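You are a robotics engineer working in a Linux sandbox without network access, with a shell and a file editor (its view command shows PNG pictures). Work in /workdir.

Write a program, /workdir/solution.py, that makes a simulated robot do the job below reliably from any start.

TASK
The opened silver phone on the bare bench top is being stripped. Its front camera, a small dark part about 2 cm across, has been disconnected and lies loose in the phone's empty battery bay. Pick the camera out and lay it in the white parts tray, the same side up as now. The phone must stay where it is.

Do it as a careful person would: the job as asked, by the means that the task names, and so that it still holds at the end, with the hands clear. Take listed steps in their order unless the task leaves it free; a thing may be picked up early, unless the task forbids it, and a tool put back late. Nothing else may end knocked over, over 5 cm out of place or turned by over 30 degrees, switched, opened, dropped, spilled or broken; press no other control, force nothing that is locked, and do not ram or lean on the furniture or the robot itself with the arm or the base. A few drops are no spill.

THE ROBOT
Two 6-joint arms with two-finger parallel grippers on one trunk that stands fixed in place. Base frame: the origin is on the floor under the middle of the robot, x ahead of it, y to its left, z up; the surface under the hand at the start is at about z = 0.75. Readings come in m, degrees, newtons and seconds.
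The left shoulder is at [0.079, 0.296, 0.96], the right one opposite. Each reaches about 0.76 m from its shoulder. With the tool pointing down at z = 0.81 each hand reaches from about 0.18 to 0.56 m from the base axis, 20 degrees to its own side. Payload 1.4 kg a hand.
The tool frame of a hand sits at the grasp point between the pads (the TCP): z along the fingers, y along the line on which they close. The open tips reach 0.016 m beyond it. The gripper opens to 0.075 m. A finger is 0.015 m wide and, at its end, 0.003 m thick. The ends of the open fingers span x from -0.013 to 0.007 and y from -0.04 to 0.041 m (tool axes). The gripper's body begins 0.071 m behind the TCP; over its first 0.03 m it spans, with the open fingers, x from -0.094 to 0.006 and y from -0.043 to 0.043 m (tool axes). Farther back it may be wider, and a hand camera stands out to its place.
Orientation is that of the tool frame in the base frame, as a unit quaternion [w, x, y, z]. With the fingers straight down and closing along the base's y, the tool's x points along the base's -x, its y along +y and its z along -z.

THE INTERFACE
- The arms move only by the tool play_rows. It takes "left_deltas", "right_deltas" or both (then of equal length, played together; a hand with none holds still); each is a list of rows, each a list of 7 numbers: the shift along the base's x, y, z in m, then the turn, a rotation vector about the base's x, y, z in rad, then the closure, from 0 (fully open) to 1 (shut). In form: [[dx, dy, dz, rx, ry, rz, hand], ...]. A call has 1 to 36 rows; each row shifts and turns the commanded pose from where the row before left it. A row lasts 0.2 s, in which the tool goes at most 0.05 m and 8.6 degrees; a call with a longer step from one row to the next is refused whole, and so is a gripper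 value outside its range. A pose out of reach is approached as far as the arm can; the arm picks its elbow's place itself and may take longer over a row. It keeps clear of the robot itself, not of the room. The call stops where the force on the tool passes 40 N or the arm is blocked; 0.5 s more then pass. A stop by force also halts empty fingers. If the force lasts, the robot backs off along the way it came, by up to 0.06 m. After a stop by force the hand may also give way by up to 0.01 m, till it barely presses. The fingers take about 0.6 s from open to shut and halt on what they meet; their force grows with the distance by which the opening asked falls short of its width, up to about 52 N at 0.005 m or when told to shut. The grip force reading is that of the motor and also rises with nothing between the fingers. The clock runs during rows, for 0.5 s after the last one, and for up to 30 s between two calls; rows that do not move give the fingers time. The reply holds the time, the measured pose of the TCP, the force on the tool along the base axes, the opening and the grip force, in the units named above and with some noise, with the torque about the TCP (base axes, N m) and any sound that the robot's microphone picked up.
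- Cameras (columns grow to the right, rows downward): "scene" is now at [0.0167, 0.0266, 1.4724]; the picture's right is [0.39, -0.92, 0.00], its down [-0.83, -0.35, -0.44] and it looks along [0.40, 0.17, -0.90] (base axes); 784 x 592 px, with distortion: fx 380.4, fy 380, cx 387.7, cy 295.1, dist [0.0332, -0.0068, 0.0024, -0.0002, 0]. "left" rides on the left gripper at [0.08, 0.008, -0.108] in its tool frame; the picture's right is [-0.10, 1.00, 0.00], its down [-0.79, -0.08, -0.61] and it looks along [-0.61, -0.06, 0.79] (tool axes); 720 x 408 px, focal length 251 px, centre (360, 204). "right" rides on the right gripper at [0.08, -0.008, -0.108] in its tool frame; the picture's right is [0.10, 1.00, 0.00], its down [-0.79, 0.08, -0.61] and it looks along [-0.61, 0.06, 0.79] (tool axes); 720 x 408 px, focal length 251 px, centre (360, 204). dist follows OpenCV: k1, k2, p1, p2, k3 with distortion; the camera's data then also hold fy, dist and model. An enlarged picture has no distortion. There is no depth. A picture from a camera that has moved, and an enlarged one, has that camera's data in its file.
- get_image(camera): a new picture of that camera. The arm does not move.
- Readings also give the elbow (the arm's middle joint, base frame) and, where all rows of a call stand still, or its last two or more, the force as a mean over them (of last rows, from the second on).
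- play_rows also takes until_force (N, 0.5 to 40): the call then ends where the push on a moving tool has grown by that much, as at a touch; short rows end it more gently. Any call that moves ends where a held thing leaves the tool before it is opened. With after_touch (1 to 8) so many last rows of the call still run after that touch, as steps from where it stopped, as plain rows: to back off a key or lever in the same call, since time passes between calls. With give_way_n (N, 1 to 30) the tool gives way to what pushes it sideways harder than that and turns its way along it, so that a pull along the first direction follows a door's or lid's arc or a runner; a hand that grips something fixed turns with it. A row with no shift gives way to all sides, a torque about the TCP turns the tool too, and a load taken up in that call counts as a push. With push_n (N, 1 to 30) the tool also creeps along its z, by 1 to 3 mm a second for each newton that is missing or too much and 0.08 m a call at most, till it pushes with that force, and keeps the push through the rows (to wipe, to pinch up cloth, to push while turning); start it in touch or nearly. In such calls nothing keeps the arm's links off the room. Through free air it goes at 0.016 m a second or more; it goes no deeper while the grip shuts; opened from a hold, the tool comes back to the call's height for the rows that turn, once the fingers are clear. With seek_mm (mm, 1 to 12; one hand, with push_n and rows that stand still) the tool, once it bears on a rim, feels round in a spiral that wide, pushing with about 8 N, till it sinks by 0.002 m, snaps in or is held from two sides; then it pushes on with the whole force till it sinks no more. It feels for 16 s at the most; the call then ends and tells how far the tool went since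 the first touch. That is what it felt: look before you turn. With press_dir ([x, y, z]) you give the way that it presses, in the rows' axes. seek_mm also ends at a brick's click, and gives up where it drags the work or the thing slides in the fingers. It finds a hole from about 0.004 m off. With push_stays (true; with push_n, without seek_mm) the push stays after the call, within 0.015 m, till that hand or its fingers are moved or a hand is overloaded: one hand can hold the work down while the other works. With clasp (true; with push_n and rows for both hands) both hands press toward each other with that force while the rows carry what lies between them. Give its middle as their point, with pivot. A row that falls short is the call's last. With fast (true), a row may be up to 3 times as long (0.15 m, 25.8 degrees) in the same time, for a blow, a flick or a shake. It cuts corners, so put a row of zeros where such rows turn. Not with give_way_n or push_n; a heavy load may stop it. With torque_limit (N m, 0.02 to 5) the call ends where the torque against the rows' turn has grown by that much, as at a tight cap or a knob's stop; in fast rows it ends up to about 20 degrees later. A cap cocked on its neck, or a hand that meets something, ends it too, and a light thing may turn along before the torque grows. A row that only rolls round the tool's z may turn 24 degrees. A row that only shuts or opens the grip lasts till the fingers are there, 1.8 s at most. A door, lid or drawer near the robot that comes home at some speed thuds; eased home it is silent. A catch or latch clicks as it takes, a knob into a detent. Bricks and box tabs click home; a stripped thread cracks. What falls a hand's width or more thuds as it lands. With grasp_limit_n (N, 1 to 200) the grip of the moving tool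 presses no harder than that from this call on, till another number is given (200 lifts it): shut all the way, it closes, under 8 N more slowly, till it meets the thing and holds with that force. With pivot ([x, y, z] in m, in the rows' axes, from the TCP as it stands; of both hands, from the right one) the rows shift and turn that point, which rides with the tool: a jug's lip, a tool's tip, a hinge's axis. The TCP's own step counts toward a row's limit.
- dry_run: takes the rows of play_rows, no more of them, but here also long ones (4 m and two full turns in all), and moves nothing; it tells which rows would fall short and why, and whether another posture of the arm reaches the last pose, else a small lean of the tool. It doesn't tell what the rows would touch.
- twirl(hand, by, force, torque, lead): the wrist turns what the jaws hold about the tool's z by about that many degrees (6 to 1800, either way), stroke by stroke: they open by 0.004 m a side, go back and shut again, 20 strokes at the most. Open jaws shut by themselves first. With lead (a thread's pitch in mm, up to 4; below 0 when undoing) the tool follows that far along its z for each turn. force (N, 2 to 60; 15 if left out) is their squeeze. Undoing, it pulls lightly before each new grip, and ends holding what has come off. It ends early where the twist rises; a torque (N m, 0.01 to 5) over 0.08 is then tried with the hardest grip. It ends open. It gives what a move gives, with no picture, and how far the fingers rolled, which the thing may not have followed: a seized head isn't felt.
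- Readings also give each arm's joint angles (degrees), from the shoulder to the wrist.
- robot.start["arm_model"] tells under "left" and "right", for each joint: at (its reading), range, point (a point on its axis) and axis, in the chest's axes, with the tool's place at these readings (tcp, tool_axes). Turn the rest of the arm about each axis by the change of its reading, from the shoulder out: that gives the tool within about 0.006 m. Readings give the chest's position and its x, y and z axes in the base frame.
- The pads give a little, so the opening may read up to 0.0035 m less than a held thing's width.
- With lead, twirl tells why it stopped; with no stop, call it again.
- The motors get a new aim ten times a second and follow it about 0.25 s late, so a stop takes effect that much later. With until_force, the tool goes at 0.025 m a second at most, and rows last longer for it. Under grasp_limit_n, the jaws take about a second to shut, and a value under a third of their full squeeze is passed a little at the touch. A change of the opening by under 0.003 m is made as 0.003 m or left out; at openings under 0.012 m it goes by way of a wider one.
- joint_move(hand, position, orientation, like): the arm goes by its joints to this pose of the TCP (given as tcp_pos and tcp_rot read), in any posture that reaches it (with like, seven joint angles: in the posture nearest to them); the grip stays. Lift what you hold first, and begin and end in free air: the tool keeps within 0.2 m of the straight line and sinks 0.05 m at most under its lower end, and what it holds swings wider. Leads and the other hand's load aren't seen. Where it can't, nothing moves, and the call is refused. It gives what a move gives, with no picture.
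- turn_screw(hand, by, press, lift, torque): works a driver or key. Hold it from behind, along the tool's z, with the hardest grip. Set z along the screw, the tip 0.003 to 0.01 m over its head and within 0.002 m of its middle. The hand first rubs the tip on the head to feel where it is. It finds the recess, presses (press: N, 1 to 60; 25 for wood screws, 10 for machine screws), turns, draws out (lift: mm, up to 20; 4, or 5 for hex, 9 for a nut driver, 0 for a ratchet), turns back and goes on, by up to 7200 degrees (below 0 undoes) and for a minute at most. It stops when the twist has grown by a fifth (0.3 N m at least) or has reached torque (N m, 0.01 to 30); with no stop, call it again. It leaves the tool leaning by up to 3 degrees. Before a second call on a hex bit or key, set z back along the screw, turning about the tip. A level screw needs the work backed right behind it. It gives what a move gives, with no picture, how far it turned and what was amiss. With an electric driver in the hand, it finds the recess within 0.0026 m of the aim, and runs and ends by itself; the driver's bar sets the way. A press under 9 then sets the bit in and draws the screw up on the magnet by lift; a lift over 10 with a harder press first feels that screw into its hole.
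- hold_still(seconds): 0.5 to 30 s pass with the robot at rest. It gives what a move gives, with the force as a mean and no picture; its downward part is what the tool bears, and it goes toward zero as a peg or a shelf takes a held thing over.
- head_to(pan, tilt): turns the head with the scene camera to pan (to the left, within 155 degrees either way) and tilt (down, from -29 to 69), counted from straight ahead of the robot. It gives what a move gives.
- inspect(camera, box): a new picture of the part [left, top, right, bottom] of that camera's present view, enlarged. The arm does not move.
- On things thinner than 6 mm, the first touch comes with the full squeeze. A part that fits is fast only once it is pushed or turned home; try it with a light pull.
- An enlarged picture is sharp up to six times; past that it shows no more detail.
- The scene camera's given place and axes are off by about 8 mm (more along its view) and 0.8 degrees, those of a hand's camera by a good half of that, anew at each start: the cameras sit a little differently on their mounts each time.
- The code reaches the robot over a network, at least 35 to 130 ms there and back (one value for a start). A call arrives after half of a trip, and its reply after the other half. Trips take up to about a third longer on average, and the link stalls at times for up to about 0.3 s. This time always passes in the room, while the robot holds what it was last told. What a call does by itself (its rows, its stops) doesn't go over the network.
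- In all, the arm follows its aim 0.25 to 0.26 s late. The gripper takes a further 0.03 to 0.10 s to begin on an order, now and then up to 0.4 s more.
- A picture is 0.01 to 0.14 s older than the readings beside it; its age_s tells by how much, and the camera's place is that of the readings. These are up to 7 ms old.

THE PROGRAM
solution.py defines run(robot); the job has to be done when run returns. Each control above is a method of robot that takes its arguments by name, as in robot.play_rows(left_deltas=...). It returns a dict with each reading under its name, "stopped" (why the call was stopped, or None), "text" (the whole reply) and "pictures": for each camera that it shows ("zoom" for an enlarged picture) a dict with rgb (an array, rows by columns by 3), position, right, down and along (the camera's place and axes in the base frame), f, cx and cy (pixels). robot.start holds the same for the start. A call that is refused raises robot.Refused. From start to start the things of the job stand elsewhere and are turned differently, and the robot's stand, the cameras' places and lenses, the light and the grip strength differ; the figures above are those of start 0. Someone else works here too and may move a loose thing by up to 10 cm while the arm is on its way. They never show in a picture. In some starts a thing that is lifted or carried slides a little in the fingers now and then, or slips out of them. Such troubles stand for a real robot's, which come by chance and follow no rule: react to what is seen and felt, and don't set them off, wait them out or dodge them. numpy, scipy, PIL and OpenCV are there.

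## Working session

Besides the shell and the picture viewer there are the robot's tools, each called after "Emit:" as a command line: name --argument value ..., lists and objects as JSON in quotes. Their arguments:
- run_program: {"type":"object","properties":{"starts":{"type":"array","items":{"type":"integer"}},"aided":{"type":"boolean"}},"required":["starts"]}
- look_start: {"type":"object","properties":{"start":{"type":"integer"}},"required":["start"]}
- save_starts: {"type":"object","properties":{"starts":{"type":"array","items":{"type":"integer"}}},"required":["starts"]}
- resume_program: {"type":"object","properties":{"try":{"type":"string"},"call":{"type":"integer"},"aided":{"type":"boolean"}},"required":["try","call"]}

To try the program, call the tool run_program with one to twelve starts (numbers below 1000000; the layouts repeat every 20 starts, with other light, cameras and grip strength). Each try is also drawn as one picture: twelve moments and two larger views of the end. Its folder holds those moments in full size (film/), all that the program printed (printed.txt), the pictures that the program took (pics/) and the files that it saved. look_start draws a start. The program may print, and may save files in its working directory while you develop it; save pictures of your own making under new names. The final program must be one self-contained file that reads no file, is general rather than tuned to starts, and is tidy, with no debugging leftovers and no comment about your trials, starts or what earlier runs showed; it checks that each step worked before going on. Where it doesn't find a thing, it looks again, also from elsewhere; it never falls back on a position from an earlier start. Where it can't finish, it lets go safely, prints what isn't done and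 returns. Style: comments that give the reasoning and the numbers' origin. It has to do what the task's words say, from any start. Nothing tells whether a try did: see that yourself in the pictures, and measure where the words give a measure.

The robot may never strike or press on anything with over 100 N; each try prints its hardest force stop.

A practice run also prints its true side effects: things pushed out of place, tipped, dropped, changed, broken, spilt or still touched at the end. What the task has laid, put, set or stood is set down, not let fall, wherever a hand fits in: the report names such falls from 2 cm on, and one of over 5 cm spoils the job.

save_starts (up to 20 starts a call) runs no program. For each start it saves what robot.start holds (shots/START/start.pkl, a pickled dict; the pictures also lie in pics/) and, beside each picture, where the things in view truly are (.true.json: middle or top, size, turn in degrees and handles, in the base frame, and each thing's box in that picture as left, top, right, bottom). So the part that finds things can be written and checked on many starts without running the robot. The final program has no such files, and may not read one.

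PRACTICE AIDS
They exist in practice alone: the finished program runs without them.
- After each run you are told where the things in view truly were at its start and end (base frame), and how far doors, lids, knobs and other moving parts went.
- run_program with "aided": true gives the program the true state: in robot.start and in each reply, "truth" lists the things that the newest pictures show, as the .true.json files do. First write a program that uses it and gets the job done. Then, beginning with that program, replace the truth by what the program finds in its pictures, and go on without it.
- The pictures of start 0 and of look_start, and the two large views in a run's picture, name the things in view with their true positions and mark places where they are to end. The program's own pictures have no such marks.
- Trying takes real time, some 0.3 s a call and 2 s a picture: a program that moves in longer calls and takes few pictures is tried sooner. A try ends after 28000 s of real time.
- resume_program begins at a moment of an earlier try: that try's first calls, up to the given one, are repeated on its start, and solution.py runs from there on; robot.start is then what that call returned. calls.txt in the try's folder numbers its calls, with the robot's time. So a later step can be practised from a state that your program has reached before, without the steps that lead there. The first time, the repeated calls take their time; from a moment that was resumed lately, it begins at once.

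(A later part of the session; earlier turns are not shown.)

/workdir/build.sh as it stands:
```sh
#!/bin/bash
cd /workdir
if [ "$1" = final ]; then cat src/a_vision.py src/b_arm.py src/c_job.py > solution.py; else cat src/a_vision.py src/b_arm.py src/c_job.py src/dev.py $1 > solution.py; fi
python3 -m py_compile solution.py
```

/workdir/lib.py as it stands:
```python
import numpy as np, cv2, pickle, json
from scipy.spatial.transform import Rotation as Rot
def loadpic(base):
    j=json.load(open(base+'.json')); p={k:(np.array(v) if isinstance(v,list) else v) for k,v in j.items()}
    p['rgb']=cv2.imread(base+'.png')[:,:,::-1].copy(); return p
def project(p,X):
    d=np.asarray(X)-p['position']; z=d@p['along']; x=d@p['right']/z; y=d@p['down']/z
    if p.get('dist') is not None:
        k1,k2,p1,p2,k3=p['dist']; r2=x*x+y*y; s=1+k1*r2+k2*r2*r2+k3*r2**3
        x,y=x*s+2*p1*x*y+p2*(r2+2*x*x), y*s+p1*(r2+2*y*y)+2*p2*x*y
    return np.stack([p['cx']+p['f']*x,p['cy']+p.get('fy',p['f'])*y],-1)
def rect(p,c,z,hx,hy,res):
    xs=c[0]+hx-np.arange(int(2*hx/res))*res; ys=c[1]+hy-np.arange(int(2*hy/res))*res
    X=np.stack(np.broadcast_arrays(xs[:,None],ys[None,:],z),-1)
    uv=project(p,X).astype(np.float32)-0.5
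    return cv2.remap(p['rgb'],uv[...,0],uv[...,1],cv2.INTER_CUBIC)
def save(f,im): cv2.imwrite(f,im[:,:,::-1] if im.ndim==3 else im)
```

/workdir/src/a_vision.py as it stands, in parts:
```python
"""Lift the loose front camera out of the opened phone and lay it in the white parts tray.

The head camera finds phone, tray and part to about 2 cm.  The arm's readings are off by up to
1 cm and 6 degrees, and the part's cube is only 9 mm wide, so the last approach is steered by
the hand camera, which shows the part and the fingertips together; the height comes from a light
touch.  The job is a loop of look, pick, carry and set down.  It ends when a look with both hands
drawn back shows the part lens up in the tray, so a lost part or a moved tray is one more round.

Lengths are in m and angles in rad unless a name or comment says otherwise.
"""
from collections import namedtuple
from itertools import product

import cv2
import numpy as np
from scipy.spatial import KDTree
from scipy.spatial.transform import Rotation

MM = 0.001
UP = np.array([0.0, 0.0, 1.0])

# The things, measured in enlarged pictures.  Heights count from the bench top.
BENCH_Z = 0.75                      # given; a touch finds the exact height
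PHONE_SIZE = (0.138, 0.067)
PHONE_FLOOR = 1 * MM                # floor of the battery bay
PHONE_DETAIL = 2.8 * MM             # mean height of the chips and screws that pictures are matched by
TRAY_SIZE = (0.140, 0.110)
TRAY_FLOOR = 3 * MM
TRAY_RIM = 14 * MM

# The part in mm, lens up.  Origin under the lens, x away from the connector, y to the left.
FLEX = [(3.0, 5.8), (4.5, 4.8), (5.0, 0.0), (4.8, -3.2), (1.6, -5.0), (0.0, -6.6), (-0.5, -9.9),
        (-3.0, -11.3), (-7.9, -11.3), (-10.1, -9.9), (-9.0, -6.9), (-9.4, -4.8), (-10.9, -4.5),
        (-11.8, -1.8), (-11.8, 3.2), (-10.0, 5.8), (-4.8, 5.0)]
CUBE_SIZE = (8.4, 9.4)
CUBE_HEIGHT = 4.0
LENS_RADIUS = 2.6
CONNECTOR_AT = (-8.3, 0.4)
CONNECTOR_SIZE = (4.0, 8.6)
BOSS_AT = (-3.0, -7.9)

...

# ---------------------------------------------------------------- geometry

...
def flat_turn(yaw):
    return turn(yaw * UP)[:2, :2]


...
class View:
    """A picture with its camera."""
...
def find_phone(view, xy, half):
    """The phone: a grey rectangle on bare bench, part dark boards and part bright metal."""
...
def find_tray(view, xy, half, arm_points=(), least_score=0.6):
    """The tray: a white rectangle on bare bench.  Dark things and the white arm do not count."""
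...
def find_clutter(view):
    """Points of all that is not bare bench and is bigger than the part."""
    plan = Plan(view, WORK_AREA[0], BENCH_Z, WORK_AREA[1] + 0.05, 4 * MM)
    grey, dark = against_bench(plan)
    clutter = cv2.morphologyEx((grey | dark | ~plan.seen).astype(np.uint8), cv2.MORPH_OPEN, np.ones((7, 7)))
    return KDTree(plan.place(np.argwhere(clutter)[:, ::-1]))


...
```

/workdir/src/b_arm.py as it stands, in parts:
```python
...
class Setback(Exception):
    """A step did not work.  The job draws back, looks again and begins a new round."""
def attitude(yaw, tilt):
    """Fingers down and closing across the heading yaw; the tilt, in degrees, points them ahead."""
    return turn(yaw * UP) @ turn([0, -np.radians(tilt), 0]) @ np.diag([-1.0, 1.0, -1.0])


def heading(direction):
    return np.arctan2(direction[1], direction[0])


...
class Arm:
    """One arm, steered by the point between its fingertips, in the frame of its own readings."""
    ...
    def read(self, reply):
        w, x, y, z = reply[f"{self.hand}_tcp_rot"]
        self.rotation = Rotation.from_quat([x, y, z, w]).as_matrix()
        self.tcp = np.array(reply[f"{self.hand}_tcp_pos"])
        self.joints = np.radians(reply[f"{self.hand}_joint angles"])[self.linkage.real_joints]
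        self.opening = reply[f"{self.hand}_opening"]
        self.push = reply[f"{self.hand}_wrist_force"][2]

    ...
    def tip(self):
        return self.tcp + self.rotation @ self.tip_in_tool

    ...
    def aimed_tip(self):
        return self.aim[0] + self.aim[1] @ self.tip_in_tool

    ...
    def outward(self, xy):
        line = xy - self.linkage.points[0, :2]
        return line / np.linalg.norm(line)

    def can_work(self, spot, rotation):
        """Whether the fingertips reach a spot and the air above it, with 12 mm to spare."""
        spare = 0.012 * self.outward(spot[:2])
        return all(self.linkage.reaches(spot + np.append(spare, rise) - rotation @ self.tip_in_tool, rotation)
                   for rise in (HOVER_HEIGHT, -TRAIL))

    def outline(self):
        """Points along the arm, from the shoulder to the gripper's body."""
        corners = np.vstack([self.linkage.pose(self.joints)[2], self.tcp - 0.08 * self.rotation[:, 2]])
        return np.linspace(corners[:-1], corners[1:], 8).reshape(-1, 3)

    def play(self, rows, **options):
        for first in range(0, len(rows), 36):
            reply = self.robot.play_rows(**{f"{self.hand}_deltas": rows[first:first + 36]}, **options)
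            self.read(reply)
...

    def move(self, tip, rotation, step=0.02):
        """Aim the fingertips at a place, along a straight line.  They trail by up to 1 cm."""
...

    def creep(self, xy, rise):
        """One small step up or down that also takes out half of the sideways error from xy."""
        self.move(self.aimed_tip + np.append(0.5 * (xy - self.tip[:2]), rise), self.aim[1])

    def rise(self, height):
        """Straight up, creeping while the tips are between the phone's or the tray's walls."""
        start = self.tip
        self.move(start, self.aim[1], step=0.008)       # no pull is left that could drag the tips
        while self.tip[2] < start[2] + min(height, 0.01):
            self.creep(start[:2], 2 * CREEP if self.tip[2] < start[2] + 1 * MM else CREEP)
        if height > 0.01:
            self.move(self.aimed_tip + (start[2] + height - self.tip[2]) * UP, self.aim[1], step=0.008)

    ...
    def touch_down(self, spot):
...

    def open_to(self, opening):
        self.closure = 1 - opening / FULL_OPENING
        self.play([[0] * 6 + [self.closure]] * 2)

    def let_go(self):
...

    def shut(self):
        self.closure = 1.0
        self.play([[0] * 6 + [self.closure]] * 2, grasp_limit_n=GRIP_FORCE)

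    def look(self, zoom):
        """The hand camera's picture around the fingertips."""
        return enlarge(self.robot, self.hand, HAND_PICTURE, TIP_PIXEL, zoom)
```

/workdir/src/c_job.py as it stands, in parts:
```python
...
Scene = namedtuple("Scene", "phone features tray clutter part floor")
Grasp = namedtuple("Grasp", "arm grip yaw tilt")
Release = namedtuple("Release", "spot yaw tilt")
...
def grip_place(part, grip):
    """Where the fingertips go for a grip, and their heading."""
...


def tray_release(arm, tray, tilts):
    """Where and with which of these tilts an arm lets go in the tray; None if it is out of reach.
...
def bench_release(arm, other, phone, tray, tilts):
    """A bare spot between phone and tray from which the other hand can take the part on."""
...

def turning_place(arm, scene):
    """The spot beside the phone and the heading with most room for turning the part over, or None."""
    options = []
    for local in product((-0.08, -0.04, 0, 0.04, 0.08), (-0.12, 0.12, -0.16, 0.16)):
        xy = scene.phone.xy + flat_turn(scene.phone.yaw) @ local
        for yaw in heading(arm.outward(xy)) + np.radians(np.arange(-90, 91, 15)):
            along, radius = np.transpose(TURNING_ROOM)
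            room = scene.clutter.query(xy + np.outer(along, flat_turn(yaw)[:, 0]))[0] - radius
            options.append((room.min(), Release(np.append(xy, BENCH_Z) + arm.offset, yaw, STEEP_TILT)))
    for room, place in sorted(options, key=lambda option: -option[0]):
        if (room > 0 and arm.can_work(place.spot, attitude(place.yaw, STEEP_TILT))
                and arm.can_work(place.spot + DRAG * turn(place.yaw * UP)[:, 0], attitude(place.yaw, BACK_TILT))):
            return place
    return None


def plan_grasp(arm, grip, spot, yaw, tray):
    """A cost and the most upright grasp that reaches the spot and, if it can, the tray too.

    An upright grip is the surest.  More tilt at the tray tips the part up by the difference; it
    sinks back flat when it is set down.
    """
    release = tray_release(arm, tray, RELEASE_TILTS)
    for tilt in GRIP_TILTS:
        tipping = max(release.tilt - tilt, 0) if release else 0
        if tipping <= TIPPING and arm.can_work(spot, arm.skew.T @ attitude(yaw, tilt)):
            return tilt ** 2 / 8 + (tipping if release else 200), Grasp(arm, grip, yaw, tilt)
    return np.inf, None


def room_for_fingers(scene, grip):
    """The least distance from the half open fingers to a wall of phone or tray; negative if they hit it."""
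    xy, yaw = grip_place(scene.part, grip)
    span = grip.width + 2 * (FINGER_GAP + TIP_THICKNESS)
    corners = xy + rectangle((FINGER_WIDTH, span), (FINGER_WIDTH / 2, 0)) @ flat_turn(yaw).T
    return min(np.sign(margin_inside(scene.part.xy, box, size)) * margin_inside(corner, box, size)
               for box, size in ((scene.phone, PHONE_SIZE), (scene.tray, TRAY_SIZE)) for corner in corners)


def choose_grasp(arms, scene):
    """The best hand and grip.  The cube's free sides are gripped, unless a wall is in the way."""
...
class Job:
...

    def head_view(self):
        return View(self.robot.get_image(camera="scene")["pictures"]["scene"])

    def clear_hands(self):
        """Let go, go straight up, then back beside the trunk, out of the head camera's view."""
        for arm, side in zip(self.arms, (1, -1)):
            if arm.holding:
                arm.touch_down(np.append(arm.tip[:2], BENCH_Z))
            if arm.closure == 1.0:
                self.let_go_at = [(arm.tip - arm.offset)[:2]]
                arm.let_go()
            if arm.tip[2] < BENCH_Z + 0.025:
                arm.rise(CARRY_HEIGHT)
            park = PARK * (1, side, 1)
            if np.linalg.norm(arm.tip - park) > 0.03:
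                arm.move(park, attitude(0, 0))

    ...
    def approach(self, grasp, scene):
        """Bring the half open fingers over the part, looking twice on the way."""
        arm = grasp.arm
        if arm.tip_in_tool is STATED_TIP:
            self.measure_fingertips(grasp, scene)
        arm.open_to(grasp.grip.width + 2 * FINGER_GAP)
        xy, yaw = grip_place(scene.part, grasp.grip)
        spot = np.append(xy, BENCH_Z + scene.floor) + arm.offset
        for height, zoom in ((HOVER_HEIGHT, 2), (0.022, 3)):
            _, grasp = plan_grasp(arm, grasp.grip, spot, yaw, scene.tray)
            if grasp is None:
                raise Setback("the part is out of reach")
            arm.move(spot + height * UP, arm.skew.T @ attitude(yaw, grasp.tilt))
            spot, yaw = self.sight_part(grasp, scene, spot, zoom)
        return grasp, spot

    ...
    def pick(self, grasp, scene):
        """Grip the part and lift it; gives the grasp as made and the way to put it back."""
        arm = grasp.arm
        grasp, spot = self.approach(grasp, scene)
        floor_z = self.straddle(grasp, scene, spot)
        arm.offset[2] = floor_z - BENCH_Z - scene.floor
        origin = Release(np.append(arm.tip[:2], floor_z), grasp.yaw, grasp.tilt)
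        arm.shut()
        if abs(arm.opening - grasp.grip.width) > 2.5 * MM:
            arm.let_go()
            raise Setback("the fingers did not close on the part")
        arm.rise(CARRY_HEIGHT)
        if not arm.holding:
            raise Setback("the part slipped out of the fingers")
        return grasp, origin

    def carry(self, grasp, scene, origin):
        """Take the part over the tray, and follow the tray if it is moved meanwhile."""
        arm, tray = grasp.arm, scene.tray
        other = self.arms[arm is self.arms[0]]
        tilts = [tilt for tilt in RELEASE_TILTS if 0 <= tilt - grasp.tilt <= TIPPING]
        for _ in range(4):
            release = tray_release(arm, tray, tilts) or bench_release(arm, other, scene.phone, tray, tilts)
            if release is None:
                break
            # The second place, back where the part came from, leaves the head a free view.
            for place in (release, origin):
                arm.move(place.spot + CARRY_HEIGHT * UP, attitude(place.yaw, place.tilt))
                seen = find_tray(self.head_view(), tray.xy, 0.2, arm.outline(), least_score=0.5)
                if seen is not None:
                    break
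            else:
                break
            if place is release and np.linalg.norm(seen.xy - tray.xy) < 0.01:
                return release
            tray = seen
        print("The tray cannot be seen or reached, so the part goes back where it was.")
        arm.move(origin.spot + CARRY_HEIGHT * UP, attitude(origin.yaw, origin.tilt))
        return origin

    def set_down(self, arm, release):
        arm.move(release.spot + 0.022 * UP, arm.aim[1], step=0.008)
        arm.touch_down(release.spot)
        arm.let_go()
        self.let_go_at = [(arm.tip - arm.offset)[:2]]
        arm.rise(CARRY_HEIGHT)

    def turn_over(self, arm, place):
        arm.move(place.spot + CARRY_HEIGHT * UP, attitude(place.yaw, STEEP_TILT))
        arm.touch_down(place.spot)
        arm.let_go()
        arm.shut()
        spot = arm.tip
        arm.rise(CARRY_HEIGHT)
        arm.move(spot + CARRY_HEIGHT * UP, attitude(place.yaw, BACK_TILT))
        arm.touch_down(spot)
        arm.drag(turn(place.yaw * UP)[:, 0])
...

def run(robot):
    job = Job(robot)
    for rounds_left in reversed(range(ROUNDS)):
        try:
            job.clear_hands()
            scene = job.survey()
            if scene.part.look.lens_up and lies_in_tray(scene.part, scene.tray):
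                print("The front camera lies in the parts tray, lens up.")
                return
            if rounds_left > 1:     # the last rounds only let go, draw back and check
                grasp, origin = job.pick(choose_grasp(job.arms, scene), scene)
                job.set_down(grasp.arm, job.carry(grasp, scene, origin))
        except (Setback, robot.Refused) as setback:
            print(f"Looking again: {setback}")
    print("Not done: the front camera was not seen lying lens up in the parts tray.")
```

View /workdir/pics/clut.png

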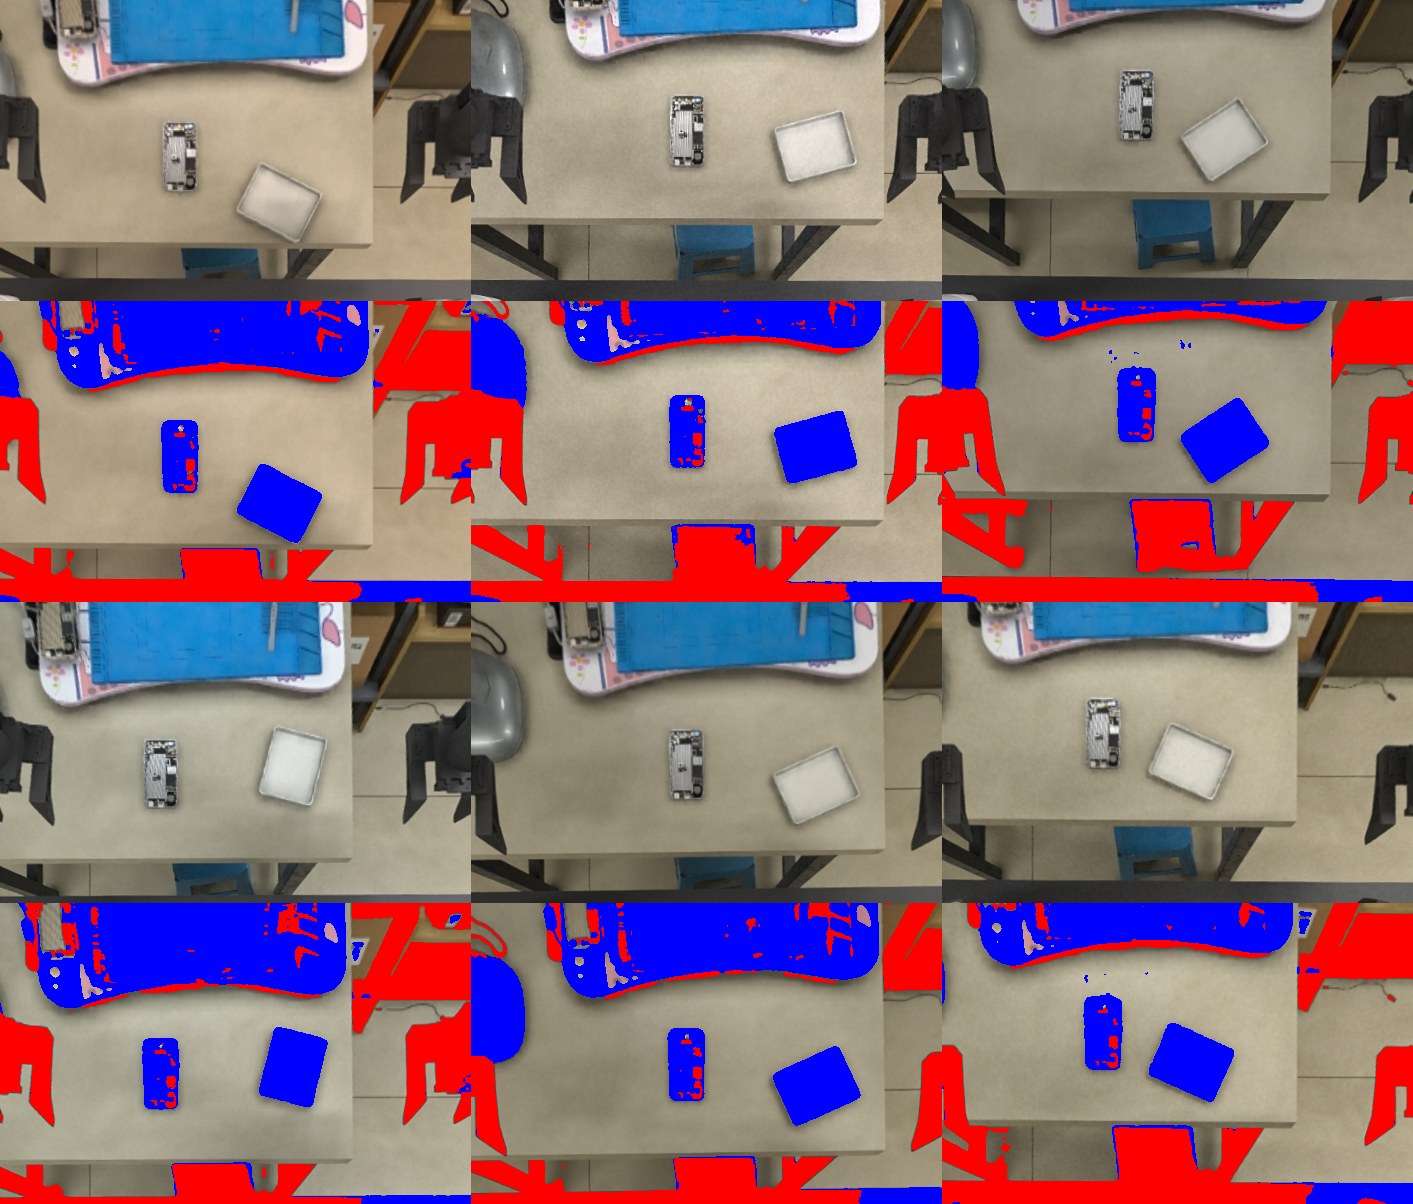

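```bash
cd /workdir && cp -r src src_030 && python3 - <<'EOF'
import re
a=open('src/a_vision.py').read()
head_end=a.index("# ---------------------------------------------------------------- geometry")
head='''"""Lift the loose front camera out of the opened phone and lay it in the white parts tray.

The head camera finds phone, tray and part to about 2 cm.  The arm's readings are off by up to
1 cm and 6 degrees, and the part's cube is only 9 mm wide, so the last approach is steered by
the hand camera, which shows the part and the fingertips together; the height comes from a light
touch.  The job is a loop of look, pick, carry and set down.  It ends when a look with both hands
drawn back shows the part lens up in the tray, so a lost part or a moved tray is one more round.
A part that has fallen on its lens is first turned over on the bare bench.

Lengths are in m, forces in N and angles in rad; tilts, and what a comment marks so, are in degrees.
"""
from collections import namedtuple
from itertools import product

import cv2
import numpy as np
from scipy.spatial import KDTree
from scipy.spatial.transform import Rotation

MM = 0.001
UP = np.array([0.0, 0.0, 1.0])

# The things, measured in enlarged pictures.  Heights count from the bench top.
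BENCH_Z = 0.75                      # given; a touch finds the exact height
PHONE_SIZE = (0.138, 0.067)
PHONE_FLOOR = 1 * MM                # floor of the battery bay
PHONE_DETAIL = 2.8 * MM             # mean height of the chips and screws that pictures are matched by
TRAY_SIZE = (0.140, 0.110)
TRAY_FLOOR = 3 * MM
TRAY_RIM = 14 * MM

# The part in mm, lens up: a cube with the lens, on a black flex that bears the connector and has
# a wing with a boss.  The origin is under the lens, x points away from the connector, y to the left.
FLEX = [(3.0, 5.8), (4.5, 4.8), (5.0, 0.0), (4.8, -3.2), (1.6, -5.0), (0.0, -6.6), (-0.5, -9.9),
        (-3.0, -11.3), (-7.9, -11.3), (-10.1, -9.9), (-9.0, -6.9), (-9.4, -4.8), (-10.9, -4.5),
        (-11.8, -1.8), (-11.8, 3.2), (-10.0, 5.8), (-4.8, 5.0)]
CUBE_SIZE = (8.4, 9.4)
CUBE_HEIGHT = 4.0
LENS_RADIUS = 2.6
CONNECTOR_AT = (-8.3, 0.4)
CONNECTOR_SIZE = (4.0, 8.6)
BOSS_AT = (-3.0, -7.9)

# How the part can look: which side is up, and how much light ground around it is matched too (none
# for a part on the dark logic board).  The least score lies between what the part itself scores
# (from 0.75, 0.73 and 0.88 on) and what the phone's own fittings do (up to 0.62, 0.63 and 0.66).
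Look = namedtuple("Look", "lens_up rim least_score")
LOOKS = (Look(True, 1.5 * MM, 0.65), Look(True, 0, 0.68), Look(False, 1.5 * MM, 0.72))

# The hand, from the robot's description.
FULL_OPENING = 0.075
FINGER_WIDTH = 15 * MM
TIP_THICKNESS = 3 * MM
STATED_TIP = np.array([7, 0, 16]) * MM      # tool frame: the fingers' corner that the hand camera faces
TIP_SIGHT = np.array([-0.073, 0.0, 0.124])  # from the hand camera to that corner
TIP_PIXEL = (360, 155)                      # where it shows
HAND_PICTURE = (720, 408)
ARM_RADIUS = 0.04                           # half a link's width

# Grips, by whether the lens is up: the fingers' heading and the tips' place (mm) on the part, the
# width between the pads, and a handicap.  The fingers reach ahead of their tips, so the cube's two
# free sides can be taken in one heading only; the other grips take the part by its outer edges.
Grip = namedtuple("Grip", "turn middle width handicap")
WING_AHEAD = Grip(-np.pi / 2, (-3.4, 3.5), 16.8 * MM, 0)
WING_BEHIND = Grip(np.pi / 2, (-3.4, -2.5), 16.8 * MM, 80)
GRIPS = {True: (Grip(0, (0, 0), 9.4 * MM, 0), WING_AHEAD._replace(handicap=80), WING_BEHIND),
         False: (WING_AHEAD, WING_BEHIND, Grip(0, (-9, -2.9), 17 * MM, 80),
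                 Grip(np.pi, (-2, -2.9), 17 * MM, 80))}
GRIP_FORCE = 12                     # a quarter of the full squeeze; the part weighs about a gram
FINGER_GAP = 4 * MM                 # beside the part, on the way down and on letting go
GRIP_PLAY = 2.8 * MM                # most sideways error; leaves over 1 mm of that gap
GRIP_RANGE = (-1 * MM, 4.8 * MM)    # along the heading: short of it lies the wing, past it the cube ends
GRIP_AIM = 0.5 * MM                 # near the short end, since tips that push slide ahead

# Tilts of the fingers.  From 6 degrees on, the same corner is lowest whatever the readings' error.
# More tilt gives more reach; at about 50 degrees the hand camera would meet the bench.
GRIP_TILTS = range(6, 31, 3)
RELEASE_TILTS = range(6, 40, 3)
TIPPING = 27                        # most that a held part is tipped up; its end then hangs 5 mm low

# Moving.
CARRY_HEIGHT = 0.035                # clears the tray's rim despite the readings' error, and no more
HOVER_HEIGHT = 0.04                 # clears the phone while only the head camera has placed it
TRAY_MARGIN = 0.035                 # from the walls: the part reaches 14 mm, and places err by 2 cm
TRAIL = 7 * MM                      # how far the soft joints stay behind their aim
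CREEP = 2 * MM                      # one step near a surface; against it, that adds under 1 N
FIRM_PUSH = 8                       # surely a touch: over twice what the joints' friction reads as
PARK = np.array([0.26, 0.31, 0.93])     # the left hand's rest, short of the bench and out of the view

# Turning the part over; see Job.turn_over.
STEEP_TILT = 42
BACK_TILT = -28                     # at -40 degrees the gripper's body would meet the bench
LOOSE_GRIP = 2
PIVOT_PUSH = 10                     # a loosely held part swings round at 5 to 7 N
RUN_UP = 0.05                       # the slanting way down to the turning place
# Circles (how far ahead, radius) that must be bare bench: for the fingers, then for the gripper's
# body, which hangs low 0.13 m ahead of the tips when they lean back.
TURNING_ROOM = np.array([(-0.03, 0.03), (0, 0.04), (0.05, 0.045), (0.11, 0.055), (0.16, 0.055)])

# Looking.
WORK_AREA = np.array([0.45, 0.0]), np.array([0.25, 0.42])   # middle and half size of the hands' reach
HEAD_ANGLES = ((0, 58), (-20, 62), (20, 66))                # degrees; each shows that area
ROUNDS = 12                         # one does the job, one checks it; turning over can take four more

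Found = namedtuple("Found", "xy yaw score")
Part = namedtuple("Part", "xy yaw look")


'''
a=head+a[head_end:]
open('src/a_vision.py','w').write(a)

b=open('src/b_arm.py').read()
b=b.replace('''        start = self.tip
        self.move(start, self.aim[1], step=0.008)       # no pull is left that could drag the tips
''','''        start = self.tip
        self.ease_off()
''')
b=b.replace('''    def rise(self, height):''','''    def ease_off(self):
        """Take back the aim's lead, so that the tips neither press nor drag."""
        self.move(np.append(self.tip[:2], max(self.tip[2], self.aimed_tip[2])), self.aim[1], step=0.008)

    def rise(self, height):''')
b=b.replace('''    def open_to(self, opening):''','''    def drag_down(self, ahead):
        """Sink on a slant, so that what touches the bench first is left behind, till the push is firm."""
        for _ in range(45):
            self.move(self.aimed_tip + CREEP * (1.5 * ahead - UP), self.aim[1])
            if self.push > PIVOT_PUSH:
                return self.ease_off()
        raise Setback("the fingertips found no surface")

    def open_to(self, opening):''')
b=b.replace('''    def shut(self):
        self.closure = 1.0
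        self.play([[0] * 6 + [self.closure]] * 2, grasp_limit_n=GRIP_FORCE)''','''    def shut(self, force=GRIP_FORCE):
        self.closure = 1.0
        self.play([[0] * 6 + [self.closure]] * 2, grasp_limit_n=force)''')
open('src/b_arm.py','w').write(b)

c=open('src/c_job.py').read()
i,j=c.index("def turning_place"),c.index("def room_for_fingers")
c=c[:i]+'''def turning_place(arm, scene):
    """The spot and heading with most room for turning the part over, or None.

    The spots lie beside the phone, where there is surely bench.  The hand can lean back only when
    it heads 30 degrees or more off its arm; heading to the left leaves the part handy for its cube.
    """
    options = []
    for local in product(np.linspace(-0.08, 0.08, 5), (-0.16, -0.13, -0.1, 0.1, 0.13, 0.16)):
        xy = scene.phone.xy + flat_turn(scene.phone.yaw) @ local
        for yaw in heading(arm.outward(xy)) + np.radians(np.arange(30, 91, 10)):
            along, radius = TURNING_ROOM.T
            room = scene.clutter.query(xy + np.outer(along, direction(yaw)[:2]))[0] - radius
            options.append((room.min(), Release(np.append(xy, BENCH_Z) + arm.offset, yaw, GRIP_TILTS[0])))
    for room, place in sorted(options, key=lambda option: -option[0]):
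        lane = [place.spot + ahead * direction(place.yaw) for ahead in (-RUN_UP, RUN_UP / 2)]
        if (room > 0 and all(arm.can_work(spot, attitude(place.yaw, BACK_TILT)) for spot in lane)
                and arm.can_work(place.spot, attitude(heading(arm.outward(place.spot[:2])), STEEP_TILT))):
            return place
    return None


def plan_grasp(arm, grip, spot, yaw, release):
    """A cost and the most upright grasp that reaches the spot and suits the release, if there is one.

    An upright grip is the surest.  More tilt at the release tips the part up by the difference; it
    sinks back flat when it is set down.  A hand with no release of its own is the last choice.
    """
    for tilt in GRIP_TILTS:
        tipping = max(release.tilt - tilt, 0) if release else 0
        if tipping <= TIPPING and arm.can_work(spot, arm.skew.T @ attitude(yaw, tilt)):
            return tilt ** 2 / 8 + (tipping if release else 200), Grasp(arm, grip, yaw, tilt, release)
    return np.inf, None


'''+c[j:]
c=c.replace('Grasp = namedtuple("Grasp", "arm grip yaw tilt")','Grasp = namedtuple("Grasp", "arm grip yaw tilt release")')
c=c.replace('''    options = []
    for grip in GRIPS[scene.part.look.lens_up]:
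        xy, yaw = grip_place(scene.part, grip)
        handicap = grip.handicap + 40 * max(2 - room_for_fingers(scene, grip) / MM, 0)
        for arm in arms:
            cost, grasp = plan_grasp(arm, grip, np.append(xy, BENCH_Z + scene.floor) + arm.offset, yaw, scene.tray)
            options.append((cost + handicap, grasp))
''','''    options, lens_up = [], scene.part.look.lens_up
    for arm in arms:
        release = tray_release(arm, scene.tray, RELEASE_TILTS) if lens_up else turning_place(arm, scene)
        for grip in GRIPS[lens_up]:
            xy, yaw = grip_place(scene.part, grip)
            cost, grasp = plan_grasp(arm, grip, np.append(xy, BENCH_Z + scene.floor) + arm.offset, yaw, release)
            cramped = 40 * max(2 - room_for_fingers(scene, grip) / MM, 0)
            options.append((cost + grip.handicap + cramped, grasp))
''')
c=c.replace("plan_grasp(arm, grasp.grip, spot, yaw, scene.tray)","plan_grasp(arm, grasp.grip, spot, yaw, grasp.release)")
i,j=c.index("    def carry("),c.index("def run(robot)")
c=c[:i]+'''    def carry(self, grasp, scene, origin):
        """Take the part over the tray, and follow the tray if it is moved meanwhile."""
        arm, tray = grasp.arm, scene.tray
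        tilts = [tilt for tilt in RELEASE_TILTS if 0 <= tilt - grasp.tilt <= TIPPING]
        for _ in range(4):
            release = tray_release(arm, tray, tilts) or bench_release(arm, self.other(arm), scene.phone, tray, tilts)
            if release is None:
                break
            # The second place, back where the part came from, leaves the head a free view.
            for place in (release, origin):
                arm.hover(place)
                seen = find_tray(self.head_view(), tray.xy, 0.2, arm.outline(), least_score=0.5)
                if seen is not None:
                    break
            else:
                break
            if place is release and np.linalg.norm(seen.xy - tray.xy) < 0.01:
                return release
            tray = seen
        print("The tray cannot be seen or reached, so the part goes back where it was.")
        arm.hover(origin)
        return origin

    def leave_part(self, arm):
        arm.let_go()
        self.let_go_at = [(arm.tip - arm.offset)[:2]]

    def set_down(self, arm, release):
        arm.move(release.spot + 0.022 * UP, arm.aim[1], step=0.008)
        arm.touch_down(release.spot)
        self.leave_part(arm)

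    def turn_over(self, arm, place):
        """Turn a part that is held lens down, wing ahead, onto its back.

        The hand can pitch by 70 degrees before the camera or the gripper's body comes near the
        bench.  So it grips the part anew from behind and leans back, which points the wing nearly
        straight down.  Dragged along the bench in a loose grip, the wing then swings on past the
        vertical, and the part sinks onto its back when it is let go.
        """
        arm.hover(Release(place.spot, heading(arm.outward(place.spot[:2])), STEEP_TILT))
        arm.touch_down(place.spot)
        self.leave_part(arm)
        spot = arm.tip
        arm.grip_and_lift(WING_AHEAD)
        arm.move(spot - RUN_UP * direction(place.yaw) + HOVER_HEIGHT * UP, attitude(place.yaw, BACK_TILT))
        arm.shut(LOOSE_GRIP)
        arm.drag_down(direction(place.yaw))
        self.leave_part(arm)

    def advance(self, scene):
        """Pick the part up and bring it one step nearer to lying lens up in the tray."""
        grasp, origin = self.pick(choose_grasp(self.arms, scene), scene)
        arm, place = grasp.arm, grasp.release
        if scene.part.look.lens_up:
            return self.set_down(arm, self.carry(grasp, scene, origin))
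        if place is None:
            tilts = [tilt for tilt in RELEASE_TILTS if 0 <= tilt - grasp.tilt <= TIPPING]
            place = bench_release(arm, self.other(arm), scene.phone, scene.tray, tilts) or origin
        elif grasp.grip == WING_AHEAD:
            return self.turn_over(arm, place)
        else:
            # Lay it so that this grip and the next, wing ahead, each take half of the turn between them.
            between = heading(direction(grasp.grip.turn - WING_AHEAD.turn))
            place = Release(place.spot, heading(arm.outward(place.spot[:2])) - between / 2, grasp.tilt)
        arm.hover(place)
        self.set_down(arm, place)


'''+c[j:]
c=c.replace('''                grasp, origin = job.pick(choose_grasp(job.arms, scene), scene)
                job.set_down(grasp.arm, job.carry(grasp, scene, origin))
''','''                job.advance(scene)
''')
c=c.replace('''        arm.shut()
        if abs(arm.opening - grasp.grip.width) > 2.5 * MM:
            arm.let_go()
            raise Setback("the fingers did not close on the part")
        arm.rise(CARRY_HEIGHT)
        if not arm.holding:
            raise Setback("the part slipped out of the fingers")
''','''        arm.grip_and_lift(grasp.grip)
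''')
c=c.replace('''            if arm.closure == 1.0:
                self.let_go_at = [(arm.tip - arm.offset)[:2]]
                arm.let_go()
''','''            if arm.closure == 1.0:
                self.leave_part(arm)
''')
c=c.replace('''    def head_view(self):''','''    def other(self, arm):
        return self.arms[arm is self.arms[0]]

    def head_view(self):''')
open('src/c_job.py','w').write(c)

b=open('src/b_arm.py').read()
b=b.replace('''def heading(direction):
    return np.arctan2(direction[1], direction[0])
''','''def heading(vector):
    return np.arctan2(vector[1], vector[0])


def direction(yaw):
    return np.array([np.cos(yaw), np.sin(yaw), 0.0])
''')
b=b.replace('''    def creep(self, xy, rise):''','''    def hover(self, place):
        self.move(place.spot + CARRY_HEIGHT * UP, attitude(place.yaw, place.tilt))

    def creep(self, xy, rise):''')
b=b.replace('''    def look(self, zoom):''','''    def grip_and_lift(self, grip):
        """The opening tells whether the part is held; the pads give, so it may read a little less."""
        self.shut()
        if abs(self.opening - grip.width) > 2.5 * MM:
            self.let_go()
            raise Setback("the fingers did not close on the part")
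        self.rise(CARRY_HEIGHT)
        if not self.holding:
            raise Setback("the part slipped out of the fingers")

    def look(self, zoom):''')
open('src/b_arm.py','w').write(b)
EOF
./build.sh final && cat > t10.py <<'EOF'
import pickle,json,numpy as np,glob,time
import solution as S
from lib import loadpic
for d in ['020_start41','018_start66','018_start63','018_start39','017_start37','016_start40','020_start42','013_start34','013_start28']:
    v=S.View(loadpic(sorted(glob.glob(f'runs/{d}/pics/*scene.png'))[1][:-4]))
    k=int(d[9:])%20
    st=pickle.load(open(f'/workdir/shots/{k}/start.pkl','rb'))
    ph,tr=S.find_phone(v,*S.WORK_AREA),S.find_tray(v,*S.WORK_AREA)
    sc=S.Scene(ph,None,tr,S.find_clutter(v),None,0)
    out=[];t=time.time()
    for h in ('left','right'):
        r=S.turning_place(S.Arm(type('R',(),{'start':st}),h),sc)
        if r is not None:
            al,ra=S.TURNING_ROOM.T
            room=(sc.clutter.query(r.spot[:2]+np.outer(al,S.direction(r.yaw)[:2]))[0]-ra).min()
        out.append(None if r is None else (np.round((r.spot[:2]-ph.xy)*1e3).tolist(),round(np.degrees(r.yaw)),round(room*1e3)))
    print(d,ph.xy.round(2),out,round(time.time()-t,1))
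EOF
python3 t10.py; python3 -c "
import pickle;st=pickle.load(open('/workdir/shots/0/start.pkl','rb'));print(st['arm_model']['left']['range'],st['arm_model']['right']['range'])"
```

```text
020_start41 [0.44 0.11] [([-80.0, 100.0], 33, 30), None] 0.1
018_start66 [0.49 0.04] [([-80.0, 100.0], 45, 30), None] 0.3
018_start63 [0.54 0.08] [None, None] 0.2
018_start39 [0.41 0.15] [([-80.0, 100.0], 19, 9), None] 0.1
017_start37 [0.43 0.04] [([-80.0, 130.0], 36, 36), None] 0.4
016_start40 [0.49 0.15] [([-80.0, 100.0], 51, 26), None] 0.2
020_start42 [0.49 0.08] [([-80.0, 100.0], 51, 11), None] 0.1
013_start34 [0.48 0.07] [([-80.0, 130.0], 44, 28), None] 0.2
013_start28 [0.43 0.13] [([-80.0, 100.0], 36, 30), None] 0.0
[[-148.0, 173.0], [-88.0, 118.0], [0.0, 0.0], [2.0, 175.0], [-88.0, 88.0], [2.0, 178.0], [-118.0, 118.0]] [[-148.0, 173.0], [-88.0, 118.0], [0.0, 0.0], [2.0, 175.0], [-88.0, 88.0], [2.0, 178.0], [-118.0, 118.0]]
```

```bash
cd /workdir && cat > t12.py <<'EOF'
import pickle,json,numpy as np,glob,time
import solution as S
from lib import loadpic
st=pickle.load(open(f'/workdir/shots/3/start.pkl','rb'))
arm=S.Arm(type('R',(),{'start':st}),'left')
print('    ',' '.join('%4d'%a for a in range(-120,121,10)))
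for r in np.arange(0.26,0.54,0.02):
    p=np.array([0.079+r,0.296,0.75])
    print('%.2f'%r,' '.join('   #' if arm.can_work(p,S.attitude(np.radians(a),-28)) else '   .' for a in range(-120,121,10)))
d='018_start63'
v=S.View(loadpic(sorted(glob.glob(f'runs/{d}/pics/*scene.png'))[1][:-4]))
ph=S.find_phone(v,*S.WORK_AREA); cl=S.find_clutter(v); print(ph)
for loc in ((-0.08,0.1),(-0.08,0.13),(-0.08,0.16),(-0.1,0.1),(-0.1,0.13)):
    xy=ph.xy+loc; o=S.heading(arm.outward(xy)); row=[]
    for a in range(30,101,10):
        yaw=o+np.radians(a); al,ra=S.TURNING_ROOM.T
        room=(cl.query(xy+np.outer(al,S.direction(yaw)[:2]))[0]-ra).min()
        ok=[arm.can_work(np.append(xy,.75)+k*S.direction(yaw),S.attitude(yaw,-28)) for k in (-0.05,0.025)]
        row.append('%d:%d%s'%(a,room*1e3,''.join('#' if k else '.' for k in ok)))
    print(loc,round(np.degrees(o)),row)
EOF
python3 t12.py
```

```text
     -120 -110 -100  -90  -80  -70  -60  -50  -40  -30  -20  -10    0   10   20   30   40   50   60   70   80   90  100  110  120
0.26    #    #    #    #    #    #    #    #    #    #    #    #    #    #    #    #    #    #    #    #    #    #    #    #    #
0.28    #    #    #    #    #    #    #    #    #    #    #    #    #    #    #    #    #    #    #    #    #    #    #    #    #
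0.30    #    #    #    #    #    #    #    #    #    #    .    .    .    .    .    #    #    #    #    #    #    #    #    #    #
0.32    #    #    #    #    #    #    #    #    #    .    .    .    .    .    .    .    #    #    #    #    #    #    #    #    #
0.34    #    #    #    #    #    #    #    #    .    .    .    .    .    .    .    .    .    #    #    #    #    #    #    #    #
0.36    #    #    #    #    #    #    #    .    .    .    .    .    .    .    .    .    .    .    #    #    #    #    #    #    #
0.38    #    #    #    #    #    #    .    .    .    .    .    .    .    .    .    .    .    .    .    #    #    #    #    #    #
0.40    #    #    #    #    #    #    .    .    .    .    .    .    .    .    .    .    .    .    .    #    #    #    #    #    #
0.42    #    #    #    #    #    .    .    .    .    .    .    .    .    .    .    .    .    .    .    .    #    #    #    #    #
0.44    #    #    #    #    .    .    .    .    .    .    .    .    .    .    .    .    .    .    .    .    .    #    #    #    #
0.46    #    #    #    #    .    .    .    .    .    .    .    .    .    .    .    .    .    .    .    .    .    #    #    #    #
0.48    #    #    #    .    .    .    .    .    .    .    .    .    .    .    .    .    .    .    .    .    .    .    #    #    #
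0.50    #    #    #    .    .    .    .    .    .    .    .    .    .    .    .    .    .    .    .    .    .    .    #    #    #
0.52    #    #    .    .    .    .    .    .    .    .    .    .    .    .    .    .    .    .    .    .    .    .    .    #    #
0.54    #    .    .    .    .    .    .    .    .    .    .    .    .    .    .    .    .    .    .    .    .    .    .    .    #
Found(xy=array([0.54, 0.08]), yaw=np.float64(-0.05235987755982989), score=0.7849334478378296)
(-0.08, 0.1) -17 ['30:7..', '40:16..', '50:26..', '60:26#.', '70:20#.', '80:2##', '90:-12##', '100:-21##']
(-0.08, 0.13) -13 ['30:10..', '40:25..', '50:30..', '60:4#.', '70:-16#.', '80:-32##', '90:-45##', '100:-52##']
(-0.08, 0.16) -9 ['30:21..', '40:19..', '50:-7#.', '60:-33#.', '70:-51#.', '80:-54##', '90:-52##', '100:-53##']
(-0.1, 0.1) -18 ['30:25..', '40:34..', '50:34#.', '60:34#.', '70:18##', '80:0##', '90:-14##', '100:-24##']
(-0.1, 0.13) -13 ['30:29..', '40:44..', '50:25#.', '60:2#.', '70:-18##', '80:-35##', '90:-48##', '100:-53##']
```

```bash
cd /workdir && python3 - <<'EOF'
c=open('src/c_job.py').read()
c=c.replace("product(np.linspace(-0.08, 0.08, 5), (-0.16, -0.13, -0.1, 0.1, 0.13, 0.16))","product(np.linspace(-0.1, 0.1, 9), np.linspace(-0.16, 0.16, 17))")
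c=c.replace("np.arange(30, 91, 10)","np.arange(30, 101, 10)")
open('src/c_job.py','w').write(c)
EOF
./build.sh final && python3 t10.py && ./build.sh && grep -n "" runs/020_start42/calls.txt | sed -n 48,58p; grep -n -m3 "STOPPED" -B3 -A6 runs/020_start44/dev.txt | cut -c1-220;  grep -n "" runs/020_start44/calls.txt | sed -n 40,60p
```

```text
020_start41 [0.44 0.11] [([-100.0, 120.0], 26, 41), None] 0.4
018_start66 [0.49 0.04] [([-100.0, 120.0], 37, 56), None] 1.0
018_start63 [0.54 0.08] [([-96.0, 85.0], 61, 18), None] 0.4
018_start39 [0.41 0.15] [([-100.0, 80.0], 24, 19), None] 0.2
017_start37 [0.43 0.04] [([-100.0, 120.0], 32, 50), None] 1.2
016_start40 [0.49 0.15] [([-100.0, 100.0], 41, 36), None] 0.6
020_start42 [0.49 0.08] [([-100.0, 100.0], 40, 33), None] 0.4
013_start34 [0.48 0.07] [([-100.0, 120.0], 41, 47), ([-25.0, -160.0], 128, 0)] 0.7
013_start28 [0.43 0.13] [([-100.0, 120.0], 19, 38), None] 0.3
48:48 49.2 s play_rows
49:49 50.0 s play_rows
50:50 51.1 s play_rows
51:51 52.3 s play_rows
52:52 53.5 s play_rows
53:53 57.9 s play_rows
54:54 59.0 s head_to
55:55 59.1 s get_image
56:56 59.6 s inspect
57:57 60.9 s inspect
58:58 62.1 s inspect
65-   move l tip [421.2, 95.9, 796.4] lead [-1.8, 3.5, -8.9] open 10.2 Fz -2.7 t 45.7
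66-rise tip [421.2, 95.9, 796.4] open 10.2 grip 0.2
67-== pick (Grasp(left 0 6), Release([420.1, 96.6, 764.3] 0 6))
68:STOPPED stopped in row 4 (left hand): the held thing left the tool; the commanded pose is now the measured one
69-!! move Setback('the left arm: stopped in row 4 (left hand): the held thing left the tool; the commanded pose is now the measured one')
70-open_to tip [405.0, 22.3, 805.0] open 16.9 grip 0.0
71-   move l tip [262.1, 309.0, 930.1] lead [2.1, -1.0, 0.1] open 16.9 Fz 1.0 t 53.0
72-== clear_hands None
73-  #46 get_image scene camera [420.0, 65.0, 758.0] -105  phone [430.0, 90.0, 753.0] -90 s tray [376.0, -115.0, 757.0] -167
74-   find_phone Found([434.0, 102.0] 0 0.84)
40:40 44.2 s play_rows
41:41 45.7 s play_rows
42:42 47.5 s play_rows
43:43 48.8 s play_rows
44:44 53.0 s play_rows
45:45 54.1 s head_to
46:46 54.2 s get_image
47:47 54.9 s inspect
48:48 56.3 s inspect
49:49 57.6 s inspect
50:50 60.1 s head_to
51:51 60.2 s get_image
52:52 60.8 s inspect
53:53 62.1 s inspect
54:54 63.3 s inspect
55:55 66.0 s head_to
56:56 66.1 s get_image
57:57 67.0 s inspect
58:58 69.1 s inspect
59:59 71.1 s inspect
60:60 74.2 s head_to
```

Emit:
resume_program --try "020_start41" --call 48 --aided true

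```text
start 41: the program ran to its end; ended at 265 s after 221 calls; force stops 0; side effects: none; picture: runs/031_start41/film.png
truly, at the start (base frame, m): front camera middle [0.426, 0.099, 0.753], turned -90.0 degrees; white parts tray top [0.337, -0.108, 0.753], turned -27.0 degrees; opened phone middle [0.43, 0.09, 0.753], turned -90.0 degrees; speaker module middle [0.38, 0.07, 0.753], turned -90.0 degrees; parts tray middle [0.337, -0.108, 0.757], turned -27.0 degrees; logic board middle [0.439, 0.082, 0.753], turned -90.0 degrees; rear camera middle [0.491, 0.07, 0.753], turned -90.0 degrees; opened phone middle [0.697, 0.28, 0.8], turned -85.0 degrees
truly, at the end (base frame, m): front camera middle [0.336, -0.108, 0.756], turned -146.0 degrees; white parts tray top [0.337, -0.108, 0.753], turned -27.0 degrees; opened phone middle [0.43, 0.09, 0.753], turned -90.0 degrees; parts tray middle [0.337, -0.108, 0.757], turned -27.0 degrees; speaker module middle [0.38, 0.07, 0.753], turned -90.0 degrees; fan dial middle [0.516, 0.531, 0.951], turned to 0.0 degrees (shut 0.0, open 120.0); logic board middle [0.44, 0.082, 0.753], turned -90.0 degrees; rear camera middle [0.491, 0.07, 0.753], turned -90.0 degrees; table fan middle [0.551, 0.524, 0.935], turned -90.0 degrees; fan rotor middle [0.547, 0.46, 1.156], turned to -0.2 degrees (shut 0.0, open 360.0); tilting fan head middle [0.547, 0.489, 1.157], turned to -0.0 degrees (shut 0.0, open 30.0); speaker module middle [0.649, 0.256, 0.8], turned -85.0 degrees
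truly, parts that move: fan dial turns from 0 (shut) to 120 (open) degrees: 0 at the start, 0 to 0 on the way, 0 at the end; fan rotor turns from 0 (shut) to 360 (open) degrees: -0.2 at the start, -0.2 to -0.2 on the way, -0.2 at the end; tilting fan head turns from 0 (shut) to 30 (open) degrees: -0 at the start, -0 to -0 on the way, -0 at the end; tweezer arm turns from 0 (shut) to 3 (open) degrees: 3.2 at the start, 3.2 to 3.2 on the way, 3.2 at the end
The front camera lies in the parts tray, lens up.
```

```bash
cd /workdir && cat > brief.sh <<'EOF'
#!/bin/bash
# brief.sh RUNDIR : the main events of a try
grep -E "^(!!|STOPPED|== (approach|turn_over|set_down|carry|advance)|shut|   find_part|   choose_grasp|   bench_release|cpu)|get_image scene|^sight_part" runs/$1/dev.txt | grep -v "^!! \(move\|rise\|advance\)" | sed -E 's/ phone \[[^]]*\] -?[0-9]+ t[0-9]+//; s/ s tray.*//; s/offset.*//; s/get_image scene//' | awk '/^sight_part/{ if ($0 ~ /, -?[01]\.[0-9]\] yaw/) print; next} {print}' | cut -c1-${2:-130}
EOF
chmod +x brief.sh; ./brief.sh 031_start41
```

```text
  #2  camera [382.0, -15.0, 752.0] 21 t180 
   find_part Part([384.8, 2.3] -68 2)
   choose_grasp Grasp(left 22 6 g-90)
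== approach (Grasp(left 22 6 g-90), [372.3, -20.1, 761.5])
sight_part tip-spot [0.0, 1.0, 0.0] yaw 24 
shut tip [372.7, -21.8, 760.3] open 16.2 grip 12.4
shut tip [337.5, 229.0, 752.4] open 16.1 grip 14.5
shut tip [292.8, 208.1, 796.3] open 16.6 grip 5.9
== turn_over None
== advance None
  #129  camera [358.0, 241.0, 752.0] -162 t0 
   find_part None
   find_part Part([367.9, 258.1] -72 0)
   choose_grasp Grasp(left -72 6 g0)
== approach (Grasp(left -70 6 g0), [360.8, 247.0, 760.4])
sight_part tip-spot [-2.5, 0.3, 0.0] yaw -70 
sight_part tip-spot [0.9, -0.3, 0.8] yaw -70 
shut tip [360.1, 241.9, 758.3] open 9.6 grip 11.2
  #188  camera [337.0, -109.0, 792.0] -146 t1 
== carry Release([334.7, -108.4, 760.2] -54 9)
== set_down None
== advance None
  #219  camera [336.0, -108.0, 756.0] -146 t0 
   find_part None
   find_part Part([345.1, -87.7] -56 0)
cpu 23
```

Emit:
resume_program --try "020_start42" --call 53 --aided true

```text
start 42: the program ran to its end; ended at 617 s after 521 calls; force stops 0; side effects: none; picture: runs/032_start42/film.png
truly, at the start (base frame, m): front camera middle [0.476, 0.099, 0.753], turned -90.0 degrees; white parts tray top [0.451, -0.092, 0.753], turned 121.0 degrees; opened phone middle [0.48, 0.09, 0.753], turned -90.0 degrees; parts tray middle [0.451, -0.092, 0.757], turned 121.0 degrees; speaker module middle [0.43, 0.07, 0.753], turned -90.0 degrees; logic board middle [0.489, 0.082, 0.753], turned -90.0 degrees
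truly, at the end (base frame, m): front camera middle [0.395, 0.214, 0.752], turned 147.0 degrees; white parts tray top [0.451, -0.092, 0.753], turned 121.0 degrees; opened phone middle [0.452, 0.061, 0.753], turned -88.0 degrees; parts tray middle [0.451, -0.092, 0.757], turned 121.0 degrees; speaker module middle [0.402, 0.039, 0.753], turned -88.0 degrees; logic board middle [0.462, 0.053, 0.753], turned -88.0 degrees; fan dial middle [0.566, 0.531, 0.951], turned to 0.0 degrees (shut 0.0, open 120.0); table fan middle [0.601, 0.524, 0.935], turned -90.0 degrees; fan rotor middle [0.597, 0.46, 1.156], turned to -0.2 degrees (shut 0.0, open 360.0); tilting fan head middle [0.597, 0.489, 1.157], turned to -0.0 degrees (shut 0.0, open 30.0)
truly, parts that move: fan dial turns from 0 (shut) to 120 (open) degrees: 0 at the start, 0 to 0 on the way, 0 at the end; fan rotor turns from 0 (shut) to 360 (open) degrees: -0.2 at the start, -0.2 to -0.2 on the way, -0.2 at the end; tilting fan head turns from 0 (shut) to 30 (open) degrees: -0 at the start, -0 to -0 on the way, -0 at the end; tweezer arm turns from 0 (shut) to 3 (open) degrees: 3.2 at the start, 3.2 to 3.2 on the way, 3.2 at the end
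Looking again: the fingers did not close on the part
Looking again: the fingers did not close on the part
Looking again: the fingers did not close on the part
Looking again: the fingers did not close on the part
Looking again: the fingers did not close on the part
Looking again: the fingers did not close on the part
Looking again: the fingers did not close on the part
Looking again: the fingers did not close on the part
Looking again: the left arm: stopped in row 16 (left hand): the held thing left the tool; the commanded pose is now the measured one
Not done: the front camera was not seen lying lens up in the parts tray.
```

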